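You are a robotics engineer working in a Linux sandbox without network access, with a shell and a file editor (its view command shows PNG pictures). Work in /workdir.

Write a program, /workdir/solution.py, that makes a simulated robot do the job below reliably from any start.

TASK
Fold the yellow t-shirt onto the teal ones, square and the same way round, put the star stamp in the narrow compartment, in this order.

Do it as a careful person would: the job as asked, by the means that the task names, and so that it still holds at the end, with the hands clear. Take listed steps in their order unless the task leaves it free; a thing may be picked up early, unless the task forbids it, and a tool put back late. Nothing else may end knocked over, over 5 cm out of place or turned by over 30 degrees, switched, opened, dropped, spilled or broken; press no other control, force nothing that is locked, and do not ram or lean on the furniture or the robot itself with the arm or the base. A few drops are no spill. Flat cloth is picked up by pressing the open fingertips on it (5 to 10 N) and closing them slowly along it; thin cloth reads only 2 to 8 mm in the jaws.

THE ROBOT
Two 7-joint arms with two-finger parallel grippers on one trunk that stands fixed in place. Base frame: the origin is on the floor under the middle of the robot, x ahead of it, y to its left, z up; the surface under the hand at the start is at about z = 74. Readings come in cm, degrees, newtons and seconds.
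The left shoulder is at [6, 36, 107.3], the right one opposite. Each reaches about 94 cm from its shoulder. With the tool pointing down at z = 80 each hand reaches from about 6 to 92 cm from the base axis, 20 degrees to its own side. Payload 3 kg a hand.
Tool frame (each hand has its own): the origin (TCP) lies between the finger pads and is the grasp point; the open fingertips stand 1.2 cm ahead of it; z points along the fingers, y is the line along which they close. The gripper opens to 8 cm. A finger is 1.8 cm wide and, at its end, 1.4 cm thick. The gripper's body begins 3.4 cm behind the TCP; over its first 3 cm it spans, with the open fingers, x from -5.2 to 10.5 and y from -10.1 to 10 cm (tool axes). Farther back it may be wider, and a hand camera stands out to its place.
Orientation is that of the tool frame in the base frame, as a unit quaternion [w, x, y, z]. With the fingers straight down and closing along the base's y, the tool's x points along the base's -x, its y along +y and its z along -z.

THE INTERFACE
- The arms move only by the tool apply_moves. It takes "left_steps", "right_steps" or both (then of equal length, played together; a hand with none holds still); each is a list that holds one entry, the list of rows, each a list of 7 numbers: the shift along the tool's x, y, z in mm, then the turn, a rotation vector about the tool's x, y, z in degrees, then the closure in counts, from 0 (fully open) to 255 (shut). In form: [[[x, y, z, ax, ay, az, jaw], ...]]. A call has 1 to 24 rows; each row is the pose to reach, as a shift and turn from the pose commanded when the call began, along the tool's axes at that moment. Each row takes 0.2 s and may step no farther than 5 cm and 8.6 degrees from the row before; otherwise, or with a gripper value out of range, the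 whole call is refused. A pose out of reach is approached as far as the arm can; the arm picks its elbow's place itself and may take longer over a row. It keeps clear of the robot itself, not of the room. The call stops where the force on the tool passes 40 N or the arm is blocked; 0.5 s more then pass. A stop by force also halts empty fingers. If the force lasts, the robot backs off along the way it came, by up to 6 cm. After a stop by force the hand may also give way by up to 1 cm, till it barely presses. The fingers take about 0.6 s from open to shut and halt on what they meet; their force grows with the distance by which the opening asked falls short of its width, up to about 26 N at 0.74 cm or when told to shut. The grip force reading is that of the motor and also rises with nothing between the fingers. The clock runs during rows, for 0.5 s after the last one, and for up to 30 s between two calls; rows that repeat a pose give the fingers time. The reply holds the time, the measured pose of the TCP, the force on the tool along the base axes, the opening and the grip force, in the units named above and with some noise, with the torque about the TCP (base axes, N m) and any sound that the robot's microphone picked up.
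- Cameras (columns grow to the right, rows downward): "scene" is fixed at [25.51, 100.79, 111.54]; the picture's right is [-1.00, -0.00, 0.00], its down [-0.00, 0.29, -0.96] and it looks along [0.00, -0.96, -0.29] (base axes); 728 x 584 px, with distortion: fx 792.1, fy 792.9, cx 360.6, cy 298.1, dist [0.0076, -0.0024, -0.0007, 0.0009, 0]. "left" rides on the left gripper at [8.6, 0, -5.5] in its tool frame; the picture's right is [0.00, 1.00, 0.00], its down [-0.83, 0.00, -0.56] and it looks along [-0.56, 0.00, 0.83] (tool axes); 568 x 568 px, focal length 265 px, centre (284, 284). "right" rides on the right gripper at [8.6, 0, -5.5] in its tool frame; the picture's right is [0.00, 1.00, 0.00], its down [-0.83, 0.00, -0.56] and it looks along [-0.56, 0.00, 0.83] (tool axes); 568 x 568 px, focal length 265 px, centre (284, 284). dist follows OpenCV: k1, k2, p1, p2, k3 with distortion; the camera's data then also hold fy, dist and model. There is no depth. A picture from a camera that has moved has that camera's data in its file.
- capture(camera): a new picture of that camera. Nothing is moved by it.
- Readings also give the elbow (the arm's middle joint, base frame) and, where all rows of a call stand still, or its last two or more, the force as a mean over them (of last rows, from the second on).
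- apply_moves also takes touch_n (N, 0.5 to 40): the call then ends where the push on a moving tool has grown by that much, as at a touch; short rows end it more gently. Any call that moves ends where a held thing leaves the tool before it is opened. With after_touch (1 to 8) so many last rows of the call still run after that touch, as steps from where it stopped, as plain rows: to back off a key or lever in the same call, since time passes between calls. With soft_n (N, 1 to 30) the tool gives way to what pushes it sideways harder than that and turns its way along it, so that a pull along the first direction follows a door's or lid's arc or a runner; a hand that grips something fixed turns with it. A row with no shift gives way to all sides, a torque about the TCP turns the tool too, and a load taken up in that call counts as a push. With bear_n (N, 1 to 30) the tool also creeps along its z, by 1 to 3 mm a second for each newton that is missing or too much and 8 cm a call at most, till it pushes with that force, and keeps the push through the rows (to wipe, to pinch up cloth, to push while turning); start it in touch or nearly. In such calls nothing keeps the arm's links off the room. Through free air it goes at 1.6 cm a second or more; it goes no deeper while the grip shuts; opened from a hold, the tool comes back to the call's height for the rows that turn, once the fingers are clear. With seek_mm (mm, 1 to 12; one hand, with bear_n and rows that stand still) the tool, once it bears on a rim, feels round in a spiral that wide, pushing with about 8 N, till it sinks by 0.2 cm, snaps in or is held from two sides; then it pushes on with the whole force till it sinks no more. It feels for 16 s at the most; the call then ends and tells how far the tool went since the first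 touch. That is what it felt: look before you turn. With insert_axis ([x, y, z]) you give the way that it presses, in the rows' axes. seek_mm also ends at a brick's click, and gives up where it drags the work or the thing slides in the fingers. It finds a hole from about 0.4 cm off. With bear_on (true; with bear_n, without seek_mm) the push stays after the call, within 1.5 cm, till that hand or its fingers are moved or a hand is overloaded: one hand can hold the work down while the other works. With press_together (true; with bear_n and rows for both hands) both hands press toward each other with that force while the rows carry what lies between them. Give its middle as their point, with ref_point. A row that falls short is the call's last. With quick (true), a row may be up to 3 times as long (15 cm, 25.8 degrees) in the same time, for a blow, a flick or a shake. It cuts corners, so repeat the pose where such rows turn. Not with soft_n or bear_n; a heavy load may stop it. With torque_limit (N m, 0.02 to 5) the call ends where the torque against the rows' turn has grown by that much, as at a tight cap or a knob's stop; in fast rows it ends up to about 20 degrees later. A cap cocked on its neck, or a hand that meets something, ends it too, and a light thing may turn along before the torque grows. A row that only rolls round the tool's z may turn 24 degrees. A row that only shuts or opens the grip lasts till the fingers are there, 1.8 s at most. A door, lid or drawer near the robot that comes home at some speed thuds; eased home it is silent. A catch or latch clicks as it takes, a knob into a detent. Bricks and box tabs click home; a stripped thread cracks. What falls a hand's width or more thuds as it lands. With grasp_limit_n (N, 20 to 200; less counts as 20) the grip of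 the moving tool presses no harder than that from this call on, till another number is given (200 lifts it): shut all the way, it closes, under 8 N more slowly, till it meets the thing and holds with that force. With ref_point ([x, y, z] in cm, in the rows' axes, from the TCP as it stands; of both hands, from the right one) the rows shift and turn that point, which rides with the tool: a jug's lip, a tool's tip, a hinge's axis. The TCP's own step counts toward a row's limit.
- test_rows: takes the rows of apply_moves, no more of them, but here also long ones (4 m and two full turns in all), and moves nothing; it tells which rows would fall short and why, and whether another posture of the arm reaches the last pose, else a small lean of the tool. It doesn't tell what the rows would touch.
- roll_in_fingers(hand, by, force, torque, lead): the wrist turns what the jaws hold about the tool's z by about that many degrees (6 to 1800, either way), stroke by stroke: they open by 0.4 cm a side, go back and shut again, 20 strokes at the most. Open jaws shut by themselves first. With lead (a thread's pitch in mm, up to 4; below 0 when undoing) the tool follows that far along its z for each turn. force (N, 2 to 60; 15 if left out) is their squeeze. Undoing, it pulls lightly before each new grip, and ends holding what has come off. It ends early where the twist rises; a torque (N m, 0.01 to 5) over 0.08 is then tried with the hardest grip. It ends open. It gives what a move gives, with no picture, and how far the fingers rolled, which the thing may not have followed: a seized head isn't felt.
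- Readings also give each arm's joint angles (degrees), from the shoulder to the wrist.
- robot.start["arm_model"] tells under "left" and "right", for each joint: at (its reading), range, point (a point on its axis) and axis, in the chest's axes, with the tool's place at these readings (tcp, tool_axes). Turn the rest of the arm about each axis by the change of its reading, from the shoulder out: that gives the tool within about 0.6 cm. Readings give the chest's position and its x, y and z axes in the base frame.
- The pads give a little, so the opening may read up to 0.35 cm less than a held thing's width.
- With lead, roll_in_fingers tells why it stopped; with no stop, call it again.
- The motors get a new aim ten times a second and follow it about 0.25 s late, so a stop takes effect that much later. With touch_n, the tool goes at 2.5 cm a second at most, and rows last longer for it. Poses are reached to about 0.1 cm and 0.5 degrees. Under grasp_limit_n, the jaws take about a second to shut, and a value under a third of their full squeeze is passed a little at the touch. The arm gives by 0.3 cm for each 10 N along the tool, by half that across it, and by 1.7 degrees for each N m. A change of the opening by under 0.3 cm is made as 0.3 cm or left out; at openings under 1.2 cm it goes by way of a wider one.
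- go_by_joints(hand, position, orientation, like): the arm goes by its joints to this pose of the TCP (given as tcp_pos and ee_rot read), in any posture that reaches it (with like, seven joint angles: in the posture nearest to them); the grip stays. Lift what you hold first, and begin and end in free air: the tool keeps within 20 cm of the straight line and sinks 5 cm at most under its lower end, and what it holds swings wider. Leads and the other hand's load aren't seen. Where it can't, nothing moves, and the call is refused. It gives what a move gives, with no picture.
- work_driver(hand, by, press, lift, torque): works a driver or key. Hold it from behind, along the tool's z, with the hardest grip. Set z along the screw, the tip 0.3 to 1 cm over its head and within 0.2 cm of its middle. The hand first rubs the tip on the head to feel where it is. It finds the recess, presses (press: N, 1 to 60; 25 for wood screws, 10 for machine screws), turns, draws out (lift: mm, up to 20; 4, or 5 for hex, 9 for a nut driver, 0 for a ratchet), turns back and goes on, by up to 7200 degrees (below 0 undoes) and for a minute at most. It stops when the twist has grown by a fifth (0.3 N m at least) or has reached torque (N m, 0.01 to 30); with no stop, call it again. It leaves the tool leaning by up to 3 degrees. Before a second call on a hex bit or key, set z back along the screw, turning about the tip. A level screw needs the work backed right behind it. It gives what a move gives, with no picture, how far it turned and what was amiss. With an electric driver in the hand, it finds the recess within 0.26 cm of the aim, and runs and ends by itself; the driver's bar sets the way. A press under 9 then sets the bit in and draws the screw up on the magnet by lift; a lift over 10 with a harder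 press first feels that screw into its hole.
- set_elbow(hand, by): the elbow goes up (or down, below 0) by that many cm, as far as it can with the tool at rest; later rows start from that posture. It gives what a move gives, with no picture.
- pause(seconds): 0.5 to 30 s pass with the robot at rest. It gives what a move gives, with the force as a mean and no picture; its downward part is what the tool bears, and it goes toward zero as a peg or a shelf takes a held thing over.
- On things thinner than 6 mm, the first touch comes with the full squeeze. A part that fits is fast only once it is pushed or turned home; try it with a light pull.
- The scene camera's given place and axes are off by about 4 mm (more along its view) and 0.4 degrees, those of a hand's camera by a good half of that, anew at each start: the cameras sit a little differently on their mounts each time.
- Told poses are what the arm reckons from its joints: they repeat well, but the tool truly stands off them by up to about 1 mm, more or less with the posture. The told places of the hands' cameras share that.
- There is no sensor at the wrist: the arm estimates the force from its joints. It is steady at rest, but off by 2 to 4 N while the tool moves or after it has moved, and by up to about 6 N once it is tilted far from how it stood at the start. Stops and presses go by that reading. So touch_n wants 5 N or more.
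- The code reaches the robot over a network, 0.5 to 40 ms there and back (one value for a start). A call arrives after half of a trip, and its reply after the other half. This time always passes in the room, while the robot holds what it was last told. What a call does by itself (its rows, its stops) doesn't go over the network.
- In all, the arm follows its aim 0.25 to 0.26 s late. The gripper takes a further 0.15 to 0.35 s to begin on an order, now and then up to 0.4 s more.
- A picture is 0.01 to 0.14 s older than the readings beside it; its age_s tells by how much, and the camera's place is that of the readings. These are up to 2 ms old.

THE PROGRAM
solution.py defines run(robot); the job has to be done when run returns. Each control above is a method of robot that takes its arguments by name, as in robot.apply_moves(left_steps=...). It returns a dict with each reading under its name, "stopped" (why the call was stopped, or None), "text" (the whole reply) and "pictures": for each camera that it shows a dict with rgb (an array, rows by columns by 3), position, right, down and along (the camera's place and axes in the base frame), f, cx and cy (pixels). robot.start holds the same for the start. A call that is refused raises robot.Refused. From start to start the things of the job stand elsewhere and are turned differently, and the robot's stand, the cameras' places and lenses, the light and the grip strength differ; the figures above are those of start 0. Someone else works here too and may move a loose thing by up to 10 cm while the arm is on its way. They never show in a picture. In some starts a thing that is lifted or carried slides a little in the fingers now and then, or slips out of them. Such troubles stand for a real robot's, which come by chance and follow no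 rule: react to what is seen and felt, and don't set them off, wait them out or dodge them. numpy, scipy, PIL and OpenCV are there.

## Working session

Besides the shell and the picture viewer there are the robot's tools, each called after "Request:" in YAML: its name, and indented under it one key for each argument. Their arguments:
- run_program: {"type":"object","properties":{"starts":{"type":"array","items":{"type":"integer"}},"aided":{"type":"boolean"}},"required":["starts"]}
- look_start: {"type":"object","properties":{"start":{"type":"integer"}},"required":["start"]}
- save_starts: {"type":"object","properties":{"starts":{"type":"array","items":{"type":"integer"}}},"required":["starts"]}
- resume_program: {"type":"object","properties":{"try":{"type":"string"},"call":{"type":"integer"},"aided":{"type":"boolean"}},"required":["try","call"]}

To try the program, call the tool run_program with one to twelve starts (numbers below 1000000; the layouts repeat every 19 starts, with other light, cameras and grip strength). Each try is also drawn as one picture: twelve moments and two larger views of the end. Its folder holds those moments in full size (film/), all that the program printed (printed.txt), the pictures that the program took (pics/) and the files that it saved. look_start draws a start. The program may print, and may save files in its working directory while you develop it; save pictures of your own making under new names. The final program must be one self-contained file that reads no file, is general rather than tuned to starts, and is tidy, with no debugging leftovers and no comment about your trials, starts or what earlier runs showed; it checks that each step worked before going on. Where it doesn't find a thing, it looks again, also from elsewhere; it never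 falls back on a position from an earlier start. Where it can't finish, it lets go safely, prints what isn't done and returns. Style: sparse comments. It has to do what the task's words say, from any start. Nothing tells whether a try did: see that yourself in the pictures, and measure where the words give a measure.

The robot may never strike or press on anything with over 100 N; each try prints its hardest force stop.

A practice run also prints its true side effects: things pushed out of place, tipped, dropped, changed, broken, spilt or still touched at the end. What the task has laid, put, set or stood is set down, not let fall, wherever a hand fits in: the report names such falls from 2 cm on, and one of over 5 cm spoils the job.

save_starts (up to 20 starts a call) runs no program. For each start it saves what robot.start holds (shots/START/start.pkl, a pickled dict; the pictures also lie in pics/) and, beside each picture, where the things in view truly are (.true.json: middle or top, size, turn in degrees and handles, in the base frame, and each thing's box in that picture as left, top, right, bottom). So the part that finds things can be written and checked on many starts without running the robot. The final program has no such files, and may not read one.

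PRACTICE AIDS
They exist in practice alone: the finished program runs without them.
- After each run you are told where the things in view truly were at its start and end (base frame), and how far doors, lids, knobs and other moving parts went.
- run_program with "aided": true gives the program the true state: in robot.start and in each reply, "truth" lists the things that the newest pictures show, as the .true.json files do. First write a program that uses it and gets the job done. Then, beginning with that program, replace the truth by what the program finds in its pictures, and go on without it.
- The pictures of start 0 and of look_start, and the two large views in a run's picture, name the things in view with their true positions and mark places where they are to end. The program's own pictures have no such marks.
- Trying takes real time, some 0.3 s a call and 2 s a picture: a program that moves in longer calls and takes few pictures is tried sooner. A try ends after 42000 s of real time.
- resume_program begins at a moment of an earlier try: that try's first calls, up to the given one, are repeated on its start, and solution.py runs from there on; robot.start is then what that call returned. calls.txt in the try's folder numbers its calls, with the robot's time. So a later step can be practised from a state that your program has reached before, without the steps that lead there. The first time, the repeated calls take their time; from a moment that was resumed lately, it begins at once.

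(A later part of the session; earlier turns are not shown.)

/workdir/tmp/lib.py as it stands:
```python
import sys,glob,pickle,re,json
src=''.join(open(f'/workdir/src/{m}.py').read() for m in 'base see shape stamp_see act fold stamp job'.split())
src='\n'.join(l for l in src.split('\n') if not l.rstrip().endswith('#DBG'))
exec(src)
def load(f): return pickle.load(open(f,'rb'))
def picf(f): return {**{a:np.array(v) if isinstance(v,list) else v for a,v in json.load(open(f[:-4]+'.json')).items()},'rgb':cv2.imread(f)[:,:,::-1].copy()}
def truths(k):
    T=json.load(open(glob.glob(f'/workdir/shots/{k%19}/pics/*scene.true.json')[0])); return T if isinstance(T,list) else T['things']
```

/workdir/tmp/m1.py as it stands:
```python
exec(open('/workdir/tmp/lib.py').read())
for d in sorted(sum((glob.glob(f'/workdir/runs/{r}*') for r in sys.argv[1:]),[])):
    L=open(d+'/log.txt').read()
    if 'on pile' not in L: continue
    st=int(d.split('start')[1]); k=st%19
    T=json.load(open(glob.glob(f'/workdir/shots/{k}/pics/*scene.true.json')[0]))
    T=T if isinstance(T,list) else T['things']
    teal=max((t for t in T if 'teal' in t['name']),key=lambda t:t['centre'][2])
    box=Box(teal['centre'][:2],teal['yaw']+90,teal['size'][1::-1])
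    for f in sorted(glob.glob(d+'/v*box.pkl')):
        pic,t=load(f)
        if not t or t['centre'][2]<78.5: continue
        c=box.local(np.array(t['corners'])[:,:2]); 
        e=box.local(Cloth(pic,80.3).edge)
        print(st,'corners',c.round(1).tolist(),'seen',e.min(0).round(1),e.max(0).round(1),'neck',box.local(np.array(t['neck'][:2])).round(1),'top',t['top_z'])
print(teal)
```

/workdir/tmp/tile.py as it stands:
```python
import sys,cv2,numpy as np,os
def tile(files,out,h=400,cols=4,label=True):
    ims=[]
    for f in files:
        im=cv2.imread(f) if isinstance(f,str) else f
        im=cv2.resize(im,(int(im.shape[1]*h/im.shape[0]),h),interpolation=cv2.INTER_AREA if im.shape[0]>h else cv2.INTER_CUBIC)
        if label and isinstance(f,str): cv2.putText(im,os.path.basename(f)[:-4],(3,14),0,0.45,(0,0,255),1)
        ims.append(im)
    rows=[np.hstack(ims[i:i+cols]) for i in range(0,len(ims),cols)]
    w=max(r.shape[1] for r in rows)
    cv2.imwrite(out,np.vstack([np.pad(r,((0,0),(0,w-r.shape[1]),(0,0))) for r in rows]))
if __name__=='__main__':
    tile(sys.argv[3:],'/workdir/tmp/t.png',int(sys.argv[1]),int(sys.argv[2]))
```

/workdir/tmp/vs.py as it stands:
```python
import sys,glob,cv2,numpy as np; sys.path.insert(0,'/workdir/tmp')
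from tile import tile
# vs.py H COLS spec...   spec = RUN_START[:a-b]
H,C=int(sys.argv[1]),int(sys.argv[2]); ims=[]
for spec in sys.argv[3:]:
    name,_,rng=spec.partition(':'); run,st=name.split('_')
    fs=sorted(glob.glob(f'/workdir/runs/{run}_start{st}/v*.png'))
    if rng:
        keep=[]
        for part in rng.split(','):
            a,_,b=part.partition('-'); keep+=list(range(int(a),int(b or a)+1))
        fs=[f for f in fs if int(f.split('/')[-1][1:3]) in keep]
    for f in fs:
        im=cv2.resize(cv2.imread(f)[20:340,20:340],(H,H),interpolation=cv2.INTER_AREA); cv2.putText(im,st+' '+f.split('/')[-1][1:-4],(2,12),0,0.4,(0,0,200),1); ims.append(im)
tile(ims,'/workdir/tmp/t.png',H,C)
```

```bash
cd /workdir; python3 tmp/sum.py 040 | cut -c1-420; python3 tmp/m1.py 040
```

```text
start131 t=485.8 r=5942  S(2.78,324) S(0.48,981) S(0.43,1111) S(0.92,1338) M~ M(0.41,1413) L@81 R(0.25,1084)[ 0.6 -1.4] H@104<43.8x17.8 b1.1/0.3 -3d> H@116<44.6x17.7 b1.0/0.6 10d> T<21.6x17.9 b1.2/0.4 -168d>*-0.1 T<21.9x17.6 b1.0/0.5 -3d>*-0.2 K<21.8x17.7 b1.0/0.5 -3d>*-0.1 K<22.0x18.2 b0.8/0.3 15d>*-0.1{[-0.1 -1.2 0. -0. ] teal 0.0} P#STOP stopped in row 7 (left hand): the h#![stamp slipped from fingers] P P
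start132 t=1373.9 r=11605  S(2.91,316) S(0.39,1061) S(0.44,1086) S(0.21,1458) M L@67 R(0.26,1113)[0. 0.3] H@90<44.3x16.9 b0.9/0.9 -2d> T<21.8x17.4 b0.9/0.4 177d>*0.9 T<21.9x17.2 b0.7/0.3 -0d>*0.6 K<21.9x17.1 b0.7/0.3 -0d>*0.6#SHORT ['left','right'] [array([56.,37.,8##STOP the left arm fell short#![left arm fell short] K![Spoilt front of shirt is not on top] S(2.99,277)![pinch caught no cloth] S(2.95,271)#STOP stopped
start133 t=462.0 r=6006  S(2.89,324) S(0.52,960) S(0.49,1099) S(0.35,1439) M~ M(0.42,1409) L@81 R(0.29,1116)[ 0.1 -0.3] H@104<43.6x17.9 b1.1/0.4 3d> T<21.1x18.4 b0.7/0.4 -177d>*0.3 T<21.6x18.2 b0.7/0.2 -5d>*0.3 K<21.5x18.2 b0.7/0.3 -5d>*0.4 K<21.3x18.5 b0.5/0.3 -8d>*0.3 K<21.8x18.6 b1.1/0.5 0d>*0.2{[-0.7 -0.7 -0.1 0.3] teal 0.0} P P
start134 t=500.8 r=6399  S(2.90,320) S(0.79,831) S(0.72,837) S(0.50,1051) S(0.45,1404) M L@99 R(0.24,1087)[-0.7 0.6] H@122<43.7x17.4 b1.0/0.9 -1d> T<20.6x18.5 b0.5/0.6 178d>*0.1 T<20.9x18.2 b0.5/0.5 -0d>*0.3 K<20.8x18.2 b0.4/0.5 -0d>*0.3 K<20.9x18.6 b0.6/0.4 1d>*0.5 K<22.3x19.2 b1.1/0.5 -13d>*0.5{[-0.8 -0.3 0.8 0.1] teal 0.0} P P
start135 t=468.6 r=5801  S(2.92,316) S(0.42,998) S(0.40,1083) S(0.50,1358) M~ M(0.29,1444) L@82 R(0.23,1097)[-1.2 0.8] H@105<44.3x17.6 b1.0/0.8 2d> H@117<44.1x17.6 b1.1/0.8 14d> T<21.8x18.2 b0.7/0.4 -165d>*0.6 T<21.8x17.9 b1.0/0.6 2d>*0.5 K<21.8x17.9 b1.0/0.6 2d>*0.5![shirt has been moved] K<21.8x17.9 b1.0/0.5 2d>*0.5 K<22.4x18.7 b1.1/0.2 -16d>*0.6{[-1.1 0. -0.2 0.2] teal 0.0} P P
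start136 t=393.6 r=5611  S(2.90,318) S(0.61,960) S(0.44,1088) S(0.36,1438) M L@67 R(0.42,1076)[-0.8 0. ] H@90<44.2x17.8 b0.9/0.6 -1d> T<21.0x18.4 b0.4/0.5 179d>*-0.1 T<21.2x18.3 b0.4/0.3 0d>*-0.1 K<21.2x18.2 b0.4/0.3 0d>*-0.1 K<22.1x19.5 b1.0/0.2 1d>*-0.1{[-0.5 -0.9 0.2 0.4] teal 0.0} P P
start137 t=477.5 r=5791  S(2.82,333) S(0.48,991) S(0.47,1099) S(0.67,1419) M~ M(0.32,1459) L@82 R(0.26,1140)[-0.1 0.9] H@105<44.2x18.3 b0.9/0.6 1d> H@117<44.3x18.2 b1.1/0.8 13d> T<21.0x18.5 b0.4/0.5 -167d>*0.3 T<21.4x18.3 b0.6/0.3 2d>*0.1 K<21.5x18.4 b0.6/0.3 2d>*0.1 K<22.2x19. b0.8/0.2 21d>*0.2{[-1.6 0.4 0.4 0. ] teal 0.0} P![stamp has been moved] P P
start138 t=451.6 r=5717  S(3.00,322) S(0.57,1003) S(0.54,1120) S(0.29,1484) M L@68 R(0.27,1119)[ 0.5 -0.7] H@91<44.6x17.4 b0.9/1.2 -4d> H@104<44.4x17.8 b1.0/0.7 6d> T<21.8x19. b0.7/0.2 -172d>*0.7 T<22.0x18.6 b0.8/0.5 2d>*0.7 K<22.2x18.7 b0.7/0.4 2d>*0.7 K<22.3x19.2 b0.9/0.2 19d>*0.8{[-1.8 0.6 0.3 0.1] teal 0.0} P![stamp has been moved] P P
start139 t=502.8 r=4836  S(2.85,335) S(0.45,982) S(0.46,1117) S(0.33,1431) M L@68#STOP stopped in row 10 (left hand): the #![stopped in row 10 (left hand): arm was blocked (fo]#STOP stopped in row 2 (left hand): the a##STOP stopped in row 2 (left hand): the a# L@83#SHORT ['left'] [array([ 72.,-25., 86.])]##STOP the left arm fell short#![left arm fell short]#SHORT ['left'] [array([ 71.,-25., 82.])]##STOP the left arm 
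start140 t=437.9 r=5770  S(2.90,321) S(0.54,932) S(0.55,1098) S(0.36,1447) M~ M(0.27,1474) L@81 R(0.26,1125)[ 0.9 -0.4] H@104<44.0x17.4 b1.1/0.7 -4d> H@117<44.4x17.4 b0.9/1.0 8d> T<22.1x18.1 b0.9/0.3 -170d>*0.5 T<22.0x17.7 b0.8/0.2 -0d>*0.5 K<22.0x17.8 b0.8/0.2 -0d>*0.5 K<22.7x18.3 b1.3/0.3 4d>*0.5{[-1.4 1. 0.3 -0.5] teal 0.0} P P
start141 t=409.2 r=5684  S(2.92,328) S(0.39,1108) S(0.44,1069) S(0.25,1448) M L@67 R(0.22,1088)[ 0.2 -1.1] H@91<44.2x17. b1.0/1.0 -4d> H@103<44.5x17.1 b1.0/0.9 6d> T<20.7x18.1 b0.5/0.2 -173d>*-0.2 T<21.3x17.9 b0.8/0.3 2d>*-0.3 K<21.4x17.9 b0.7/0.3 2d>*-0.3 K<22.0x18.4 b1.0/0.2 -5d>*0.{[-1. -0.3 -0. -0.3] teal 0.0} P P
start142 t=861.1 r=8273  S(2.90,322) S(0.54,954) S(0.46,1109) S(0.34,1403) M~ M(0.48,1375) L@80 R(0.25,1088)[-0.2 -0.7] H@103<43.7x17.5 b1.2/0.7 -2d> H@116<44.2x16.9 b1.0/1.0 9d>#STOP stopped in row 4 (right hand): the #![stopped in row 4 (right hand): held thing left the] H@133<43.4x17.5 b1.0/0.6 10d> T<20.5x17.9 b0.5/0.6 -170d>![Spoilt shirt is not folded square] S(2.54,366) S(2.20,620) S(0.55,987) S(0.42,1083) S(0
131 corners [[-11.7, 8.9], [-10.7, -9.8], [8.5, -8.8], [7.8, 9.4]] seen [-11.7  -9.6] [10.4  9.6] neck [8.9 0.3] top 82.1
132 corners [[-9.4, -9.1], [9.8, -9.0], [9.1, 9.2], [-10.4, 9.2]] seen [-10.8  -9.6] [11.6  8.9] neck [10.5  0.9] top 81.8
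133 corners [[-10.3, 9.6], [-10.7, -8.7], [8.7, -8.0], [10.0, 8.4]] seen [-11.1  -9.6] [10.6  9.6] neck [9.3 0. ] top 81.8
134 corners [[-9.6, -10.0], [9.7, -7.6], [8.8, 9.2], [-10.1, 9.0]] seen [-11.1 -10.4] [10.7  9.2] neck [10.   1.1] top 82.0
135 corners [[-9.6, -9.2], [9.5, -8.6], [9.9, 9.1], [-10.5, 9.3]] seen [-10.9  -9.5] [11.2  9.4] neck [10.2  0.4] top 81.7
136 corners [[-10.7, 9.7], [-10.7, -9.7], [8.9, -9.0], [9.2, 8.3]] seen [-11.4  -9.8] [10.5  9.9] neck [ 9.5 -0.3] top 81.7
137 corners [[-9.8, 9.0], [-9.3, -9.6], [11.3, -8.0], [10.5, 8.8]] seen [-10.3  -9.9] [11.6  9.4] neck [10.5  0.7] top 81.8
138 corners [[-9.2, 9.1], [-9.8, -8.6], [10.4, -7.7], [10.2, 9.3]] seen [-9.6 -9.7] [12.   9.3] neck [10.9  0.3] top 81.6
140 corners [[-10.3, 7.2], [-8.8, -10.1], [11.1, -8.7], [9.5, 8.6]] seen [-10.3  -9.8] [12.1  8.7] neck [10.9  0.5] top 81.6
141 corners [[-10.2, -9.2], [10.1, -8.2], [9.7, 9.1], [-10.3, 9.3]] seen [-10.8  -9.5] [11.   9.3] neck [9.9 0. ] top 82.1
142 corners [[-11.1, 7.7], [-9.0, -9.8], [10.4, -7.8], [9.1, 8.4]] seen [-11.5 -10.1] [11.2  9.1] neck [9.7 0.6] top 81.7
{'name': 'folded teal t-shirt', 'centre': [62.3, 29.6, 77.6], 'size': [18.9, 22.9, 2.1], 'yaw': -94.0, 'tilt': 0, 'foot_top_z': [76.6, 78.7], 'box': [240, 383, 420, 501]}
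```

```bash
cd /workdir && grep -v "^     own" runs/040_start139/log.txt | cut -c1-330 | awk '/SHORT/{n++} n<5' | tail -32
```

```text
[pinched] t=137.4 c=61 r=2786 L=[68.9,-13.8,75.6] 0.27 R=[68.4,-41.9,75.5] 0.55 j=[28,70,14,-60][-7,42,2,-92]
[hangs] t=143.7 c=63 r=2983 L=[81.6,-13.8,121.2] 0.27 R=[81.6,-42.2,121.0] 0.31 j=[28,49,9,-52][-7,35,4,-93]
[laid] t=148.2 c=64 r=3131 L=[40.1,-13.7,76.0] 0.27 R=[40.2,-42.3,76.0] 0.31 j=[46,39,10,-27][-11,17,0,-96]
[== spread] t=151.1 c=65 r=3195
[fit err=0.33 v=[37.2,-27.4,-0.8,-96.6,18.2] area=1431] t=158.0 c=68 r=3203 L=[59.9,46.2,96.0] 7.96 R=[58.5,-27.9,120.8] 8.0 j=[5,8,-16,-13][-14,3,23,9]
[== smooth] t=158.0 c=68 r=3203
[slack [-0.1  0.1] sunk -0.6] t=158.0 c=68 r=3203
[slack [-2.1 -4.8] sunk 1.0] t=158.0 c=68 r=3203
[== fold_left] t=158.0 c=68 r=3203
   (hover mismatch 0.0)
[touch left z=75.50 f=2.8] t=167.7 c=73 r=3274
[touch right z=75.51 f=3.2] t=169.6 c=74 r=3326
[pinched] t=172.2 c=75 r=3405 L=[70.1,-6.1,75.5] 0.35 R=[38.9,-14.5,75.5] 0.31 j=[35,65,-3,32][11,23,14,61]
[over] t=177.4 c=77 r=3596 L=[70.5,-21.8,79.1] 0.31 R=[38.9,-16.0,76.3] 0.27 j=[43,75,-2,41][10,20,14,57]
[STOP stopped in row 10 (left hand): the arm was blocked (forearm on something outside); the commanded pose is now t] t=180.5 c=78 r=3721
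[TROUBLE Trouble stopped in row 10 (left hand): the arm was blocked (forearm on something outside); the commanded pose is now the measured one] t=180.5 c=78 r=3721 L=[71.3,-25.2,81.6] 3.04 R=[39.0,-19.0,76.6] 3.0 j=[44,93,-9,64][6,19,12,53]
[STOP stopped in row 2 (left hand): the arm was blocked; the commanded pose is now the measured one] t=181.4 c=79 r=3753
[STOP stopped in row 2 (left hand): the arm was blocked (forearm on something outside); the commanded pose is now th] t=182.2 c=80 r=3784
[upright right [-9.1,-8.9,39.2,161.3,12.7,26.0,16.2] -> [-4.2,-8.5,33.8,161.4,10.6,25.9,17.7]] t=185.9 c=83 r=3914
[== fold_left] t=185.9 c=83 r=3914
[SHORT ['left'] [array([ 72.,-25., 86.])] left hand out of reach,approached as far as the arm can: row 1 (row 1: the arm is stretched; short by 0.1 cm and 6.0 degrees)] t=186.7 c=84 r=3943
[STOP the left arm fell short] t=186.7 c=84 r=3943
[TROUBLE Trouble the left arm fell short] t=186.7 c=84 r=3943 L=[71.5,-25.1,81.7] 3.94 R=[39.0,-19.0,88.0] 4.02 j=[43,96,-3,49][-4,-8,34,18]
[SHORT ['left'] [array([ 71.,-25., 82.])] left hand out of reach,approached as far as the arm can: row 1 (row 1: the arm is stretched; short by 0.1 cm and 6.0 degrees)] t=187.4 c=85 r=3965
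[STOP the left arm fell short] t=187.4 c=85 r=3965
[SHORT ['left'] [array([ 71.,-25., 88.])] left hand out of reach,approached as far as the arm can: row 1 (row 1: joint 2 at its end (1 is at the shoulder); short by 0.1 cm and 6.0 degrees)] t=188.2 c=86 r=3992
[STOP the left arm fell short] t=188.2 c=86 r=3992
[upright right [-4.1,-8.7,33.8,161.3,10.8,26.1,17.5] -> [-4.1,-8.7,33.8,161.3,10.8,26.1,17.5]] t=190.7 c=89 r=4087
[== fold_left] t=190.7 c=89 r=4087
[SHORT ['left'] [array([60.,46.,96.])] left hand out of reach,approached as far as the arm can: row 1 (row 1: joint 2 at its end (1 is at the shoulder); short by 0.1 cm and 6.0 degrees)] t=191.4 c=90 r=4112
[STOP the left arm fell short] t=191.4 c=90 r=4112
[TROUBLE Trouble the left arm fell short] t=191.4 c=90 r=4112 L=[71.2,-24.8,81.8] 3.94 R=[39.0,-19.0,88.1] 4.02 j=[44,98,-4,48][-4,-9,34,18]
```

```bash
cd /workdir && grep -v "^     own" runs/040_start132/log.txt | cut -c1-420 | awk '/== stack/{n++} n>=1' | head -40; echo; python3 tmp/sum.py 040 | grep -E "132|142|139" | cut -c380-1500
```

```text
[== stack] t=295.2 c=121 r=5061
[pile [48.71 30.43] -2.6 [20.88 17.6 ] ends -10.66 11.25 top 78.19] t=301.6 c=126 r=5068
[box [47.9 -8.7] -0.4 [20.6 17.1] ends -10.9 11.0 bulge 0.7/0.3 dent 0.9] t=305.8 c=129 r=5071 L=[60.0,46.0,96.0] 7.99 R=[54.3,-8.8,104.0] 7.97 j=[-10,8,0,-10][15,12,13,26]
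[star [-2.3  0.6]] t=305.8 c=129 r=5071
[left [56.4 -2.  75.4] yaw -90 tilt [-7.  0.]] t=305.8 c=129 r=5071
[right [ 56.8 -15.5  75.4] yaw 90 tilt [-7.  0.]] t=305.8 c=129 r=5071
   (hover mismatch 13.6)
[touch left z=75.70 f=2.2] t=317.2 c=134 r=5135
[touch right z=75.82 f=2.5] t=320.3 c=135 r=5185
[pinched] t=323.4 c=136 r=5248 L=[54.4,-2.1,75.9] 0.74 R=[54.8,-15.5,75.9] 0.72 j=[14,46,24,-41][6,34,15,-60]
[carry] t=326.5 c=137 r=5310 L=[45.7,-2.0,101.7] 0.72 R=[45.6,-15.5,102.4] 0.7 j=[1,3,42,-50][-3,-17,28,-76]
[carry] t=330.3 c=138 r=5373 L=[36.6,37.6,102.6] 0.72 R=[36.2,24.2,103.2] 0.7 j=[-11,-42,5,-106][26,27,43,-12]
[pile seen by left: shift [-0.47  0.17] turn -0.5] t=330.3 c=139 r=5374
[SHORT ['left','right'] [array([56.,37.,81.]),array([56.,23.,81.])] right hand out of reach,approached as far as the arm can: row 4 (row 4: the arm would meet the other arm; short by 1.8 cm and 0.0 degrees)] t=332.9 c=140 r=5416
[STOP the left arm fell short] t=332.9 c=140 r=5416
[TROUBLE Trouble the left arm fell short] t=332.9 c=140 r=5416 L=[39.3,37.5,96.0] 0.72 R=[36.8,24.2,96.5] 0.7 j=[2,-28,-7,-100][28,32,40,-11]
[upright right [-4.9,0.8,36.8,147.1,-1.1,32.4,-27.5] -> [-4.9,0.9,36.7,147.1,-1.3,32.5,-27.5]] t=351.7 c=147 r=5654
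[== stack] t=351.7 c=147 r=5654
[upright right [2.3,22.4,32.8,75.1,-3.0,98.9,34.4] -> [20.3,20.0,9.1,74.9,4.8,99.1,29.4]] t=363.7 c=153 r=5663
[TROUBLE Spoilt the front of the shirt is not on top] t=363.7 c=154 r=5663 L=[59.9,46.0,96.0] 7.99 R=[58.8,-5.4,117.3] 7.99 j=[2,8,-13,-12][20,20,9,29]
[== spread] t=367.6 c=158 r=5666
[fit err=2.99 v=[30.1,-36.6,15.9,-92.1,18.1] area=277] t=372.8 c=161 r=5671 L=[55.1,30.6,120.2] 7.99 R=[60.0,-46.1,96.1] 7.99 j=[10,0,-5,5][-2,8,-8,-12]
[touch right z=75.26 f=1.6] t=386.5 c=168 r=5733
[pinched] t=389.3 c=169 r=5762 L=[59.8,46.0,96.0] 7.99 R=[40.6,-8.8,75.2] 0.0 j=[2,8,-12,-12][34,25,3,81]
[TROUBLE Trouble the pinch caught no cloth] t=393.0 c=171 r=5804 L=[59.9,46.0,96.0] 7.99 R=[40.6,-8.8,84.5] 3.0 j=[2,8,-12,-12][30,8,7,77]
[== spread] t=397.1 c=175 r=5810
[fit err=2.95 v=[65.7,-42.2,134.7,-109.4,16.3] area=271] t=399.7 c=177 r=5813 L=[59.8,46.0,96.0] 7.99 R=[58.3,-12.0,120.7] 7.99 j=[2,8,-12,-12][21,11,2,23]
[touch right z=75.23 f=1.5] t=410.4 c=183 r=5868
[STOP stopped in row 6 (right hand): the force on the tool passed its limit at 40 N (the readings are from after the] t=412.6 c=184 r=5890
[pinched] t=414.1 c=185 r=5905 L=[59.8,46.0,96.0] 7.99 R=[41.2,-12.5,75.4] 0.0 j=[2,8,-12,-12][29,24,3,18]
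[TROUBLE Trouble the pinch caught no cloth] t=417.8 c=187 r=5937 L=[59.9,46.0,96.0] 7.99 R=[41.1,-12.5,84.8] 3.0 j=[2,8,-12,-12][25,6,8,13]
[== spread] t=421.9 c=191 r=5940
[fit err=2.90 v=[23.9,-2.1,16.1,98.2,16.4] area=272] t=424.6 c=193 r=5942 L=[59.8,46.0,96.0] 7.99 R=[58.3,-11.9,120.7] 7.99 j=[2,8,-12,-12][19,12,4,24]
[touch right z=76.05 f=3.8] t=434.8 c=199 r=5990
[pinched] t=438.6 c=200 r=6031 L=[59.8,46.0,96.0] 7.99 R=[62.2,-13.9,75.9] 0.41 j=[2,8,-12,-12][23,39,-1,44]
[tip [ 51.3  -6.9 118.5]] t=454.3 c=208 r=6170 L=[38.3,5.4,113.0] 7.99 R=[50.0,-12.0,158.9] 0.36 j=[22,-38,27,-90][21,-2,7,-137]
[took] t=461.7 c=210 r=6236 L=[51.2,-7.2,119.9] 0.24 R=[50.0,-12.0,159.0] 0.36 j=[22,7,5,-137][21,-2,7,-137]
[shaken] t=469.8 c=212 r=6315 L=[58.0,5.9,118.0] 0.24 R=[58.1,-29.9,118.1] 0.36 j=[22,7,9,-59][15,-7,-8,-158]
[hangs] t=472.3 c=213 r=6338 L=[76.0,7.9,110.0] 0.24 R=[76.0,-31.9,109.9] 0.36 j=[21,43,2,-68][10,28,-9,-164]
[laid] t=476.3 c=214 r=6380 L=[38.2,8.0,75.9] 0.24 R=[38.0,-31.7,76.2] 0.36 j=[37,23,2,-44][9,16,1,-163]

caught no cloth] S(2.95,271)#STOP stopped in row 6 (right hand): the #![pinch caught no cloth] S(2.90,272) S(0.84,912) S(0.64,1112) S(0.25,1377) M L@249 R(0.66,1056)[-0.1 -0.9] H@272<42.0x17.3 b1.2/0.4 2d> T<19.5x17.4 b0.4/0.2 176d>![Spoilt shirt is not folded square] S(2.57,343)![hanging shirt has no tip to take] S(2.92,246)![hanging tip was missed] S(2.60,343) S(1.48,772) S(0.95,812) S(0.40,1030) S(0.48,1076) S(0.28,1439) M L@483 R(0.38,1099)[-0.2 0.2] H@506<43.6x17.4 b1.1/0.7 -2d> T<21.8x17.6 b0.7/0.5 178d>*1.3 T<22.1x17.5 b1.0/0.8 -9d>*0.9 K<22.0x17.5 b0.9/0.7 -9d>*0.9 K<22.3x18.1 b1.0/0.3 -2d>*0.7{[-0.9 0.1 -0.1 -0.3] teal 0.0} P P
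ay([ 71.,-25., 82.])]##STOP the left arm fell short##SHORT ['left'] [array([ 71.,-25., 88.])]##STOP the left arm fell short# L@89#SHORT ['left'] [array([60.,46.,96.])] le##STOP the left arm fell short#![left arm fell short]#SHORT ['left'] [array([ 71.,-25., 82.])]##STOP the left arm fell short##SHORT ['left'] [array([ 71.,-25., 88.])]##STOP the left arm fell short# S#SHORT ['left'] [array([60.,46.,96.])] le##STOP the left arm fell short#![left arm fell short]#SHORT ['left'] [array([ 71.,-25., 82.])]##STOP the left arm fell short##SHORT ['left'] [array([ 71.,-25., 88.])]##STOP the left arm fell short# S#SHORT ['left'] [array([60.,46.,96.])] le##STOP the left arm fell short#![left arm fell short]#STOP stopped in row 2 (left hand): the a##SHORT ['left'] [array([ 71.,-25., 88.])]##STOP the left arm fell short# S#SHORT ['left'] [array([60.,46.,96.])] le##STOP the left arm fell short#![left arm fell short] S#SHORT ['left'] [array([60.,46.,96.])] le##STOP the left arm fell short#![left arm fell short] S#SHORT ['left'] [array([60.,46.,96.])] le##STOP the left arm fell short#![left arm fell short] S#SHORT ['left'
 S(2.20,620) S(0.55,987) S(0.42,1083) S(0.26,1447) M L@254 R(0.22,1096)[-0.3 -0.3] H@277<43.7x17.5 b1.0/0.6 -3d> H@290<44.1x17. b0.9/0.9 10d> T<21.3x18. b0.6/0.3 -171d>*-0.2![shirt has been moved] T<21.3x18. b0.6/0.2 -171d>*-0.2 T<21.4x17.8 b0.8/0.4 -1d>*-0.2 K<21.3x17.8 b0.6/0.4 -1d>*-0.3 K<22.3x18.3 b0.8/0.3 2d>*-0.2{[-0.6 -0. 0.4 -0.3] teal 0.0} P P
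```

View /workdir/runs/040_start139/film.png

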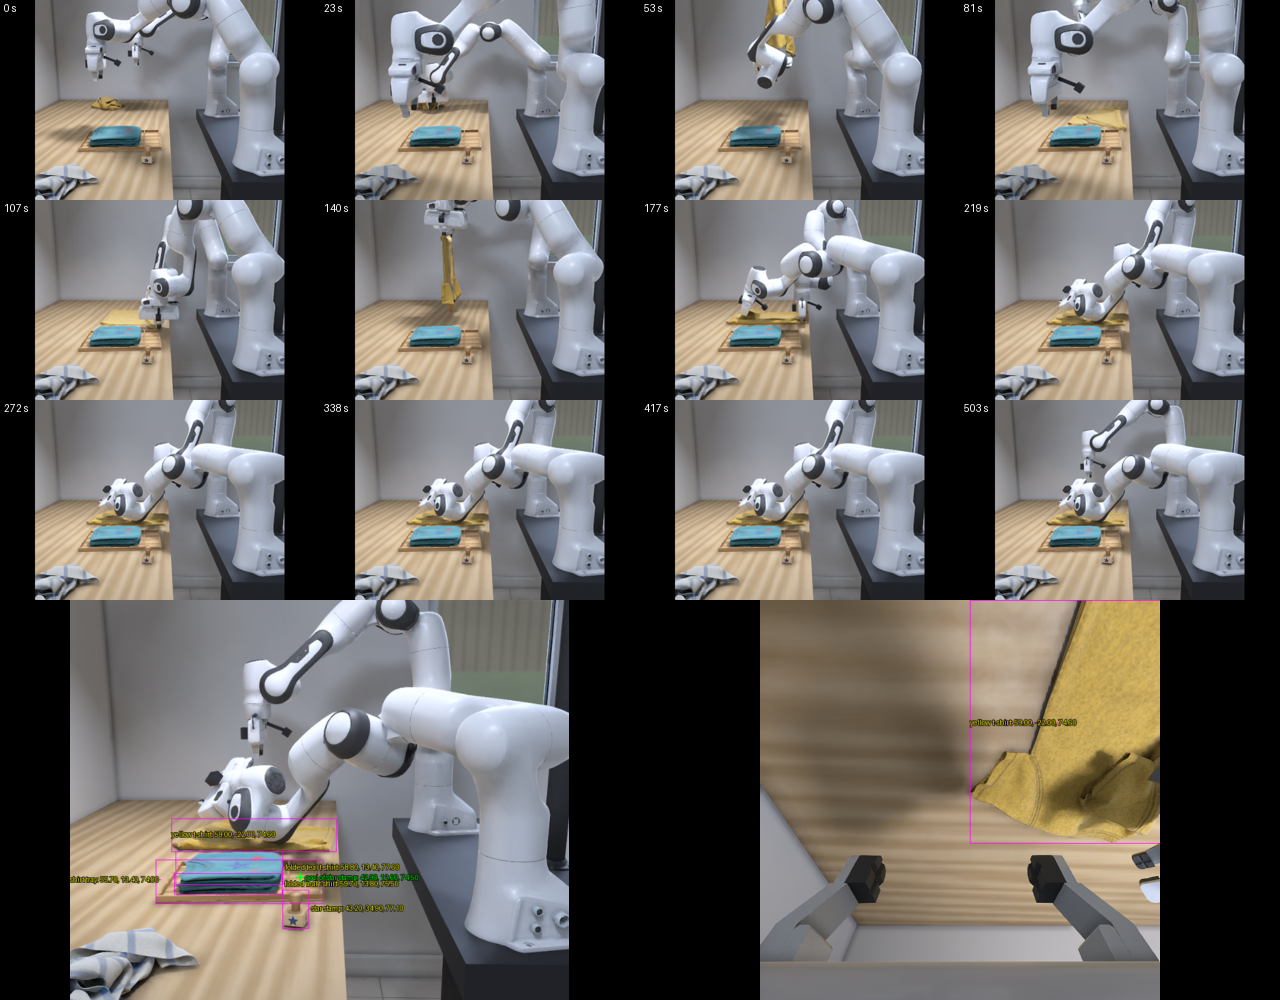

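```bash
cd /workdir && cat tmp/m1.py; python3 - <<'E'
import pickle,glob
f=sorted(glob.glob('runs/040_start134/v*.pkl'))[-1]
print(pickle.load(open(f,'rb'))[1])
E
grep -v "^     own" runs/040_start142/log.txt | grep -B12 -A2 "not folded square" | cut -c1-200; grep "^\[pile \[" runs/040_start142/log.txt | cut -c1-100;  python3 tmp/vs.py 250 6 040_142:7-12 040_132:7-18
```

```text
exec(open('/workdir/tmp/lib.py').read())
for d in sorted(sum((glob.glob(f'/workdir/runs/{r}*') for r in sys.argv[1:]),[])):
    L=open(d+'/log.txt').read()
    if 'on pile' not in L: continue
    st=int(d.split('start')[1]); k=st%19
    T=json.load(open(glob.glob(f'/workdir/shots/{k}/pics/*scene.true.json')[0]))
    T=T if isinstance(T,list) else T['things']
    teal=max((t for t in T if 'teal' in t['name']),key=lambda t:t['centre'][2])
    box=Box(teal['centre'][:2],teal['yaw']+90,teal['size'][1::-1])
    for f in sorted(glob.glob(d+'/v*box.pkl')):
        pic,t=load(f)
        if not t or t['centre'][2]<78.5: continue
        c=box.local(np.array(t['corners'])[:,:2]); 
        e=box.local(Cloth(pic,80.3).edge)
        print(st,'corners',c.round(1).tolist(),'seen',e.min(0).round(1),e.max(0).round(1),'neck',box.local(np.array(t['neck'][:2])).round(1),'top',t['top_z'])
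print(teal)
{'name': 'yellow t-shirt', 'centre': [54.1, 22.1, 79.9], 'corners': [[43.1, 14.7, 80.2], [62.4, 12.1, 79.5], [65.9, 28.5, 80.1], [47.6, 33.2, 80.9]], 'top_z': 82.0, 'own_corners': [[64.6, 22.7, 79.6], [61.3, 17.8, 80.5], [56.7, 24.8, 80.7], [53.6, 22.3, 79.1]], 'lies_open': 0.28, 'neck': [65.0, 20.4, 79.0]}
[box [60.  -9.3] 10.2 [41.7 17.5] ends -21.5 21.9 bulge 1.0/0.6 dent 1.5] t=302.6 c=136 r=4872 L=[60.1,45.9,96.1] 7.98 R=[61.7,-9.3,112.1] 8.0 j=[-5,8,-6,-12][9,17,18,27]
[left [77.7  1.3 75.4] yaw -80 tilt [ -1. -14.]] t=302.6 c=136 r=4872
[right [ 80.5 -12.9  75.4] yaw 85 tilt [-3.  7.]] t=302.6 c=136 r=4872
   (hover mismatch 0.0)
[touch left z=75.72 f=3.0] t=312.5 c=141 r=4916
[touch right z=75.61 f=0.6] t=314.1 c=142 r=4936
[pinched] t=316.6 c=143 r=4971 L=[75.8,0.7,75.8] 0.57 R=[78.7,-12.9,75.6] 0.73 j=[14,68,17,-58][3,68,22,-65]
[arc] t=319.3 c=144 r=5011 L=[58.6,-2.4,86.5] 0.5 R=[61.1,-16.0,86.7] 0.34 j=[14,32,21,-47][-8,26,27,-58]
[arc] t=321.6 c=145 r=5046 L=[41.7,-5.4,77.0] 0.53 R=[43.7,-19.1,77.2] 0.34 j=[29,33,17,-32][-2,21,20,-50]
[== turn_round] t=324.5 c=146 r=5093
[upright right [-19.9,19.5,49.0,103.2,-6.0,79.8,31.6] -> [8.7,13.9,16.6,103.6,3.5,79.3,24.2]] t=332.7 c=149 r=5099
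[box [ 49.4 -11.7] -170.0 [19.9 17.9] ends -10.1 10.4 bulge 0.5/0.6 dent 0.9] t=332.7 c=150 r=5099 L=[60.0,46.0,96.0] 8.0 R=[56.2,-11.1,103.9] 7.98 j=[-16,8,6,-10][9,14,17,24]
[TROUBLE Spoilt the shirt is not folded square] t=332.7 c=150 r=5099 L=[60.0,46.0,96.0] 8.0 R=[56.2,-11.1,103.9] 7.98 j=[-16,8,6,-10][9,14,17,24]
[== spread] t=336.5 c=154 r=5102
[fit err=2.54 v=[19.3,-13.2,-18.4,-108.4,11.4] area=366] t=338.0 c=156 r=5105 L=[60.0,46.0,96.0] 8.0 R=[56.0,-11.7,120.1] 7.98 j=[-16,8,6,-10][8,11,17,26]
[pile [61.75 29.49] -3.4 [21.06 17.75] ends -10.82 11.32 top 78.20] t=5.9 c=7 r=9
[pile [61.65 29.49] -3.4 [21.12 17.79] ends -10.78 11.42 top 78.11] t=757.4 c=333 r=7869
```

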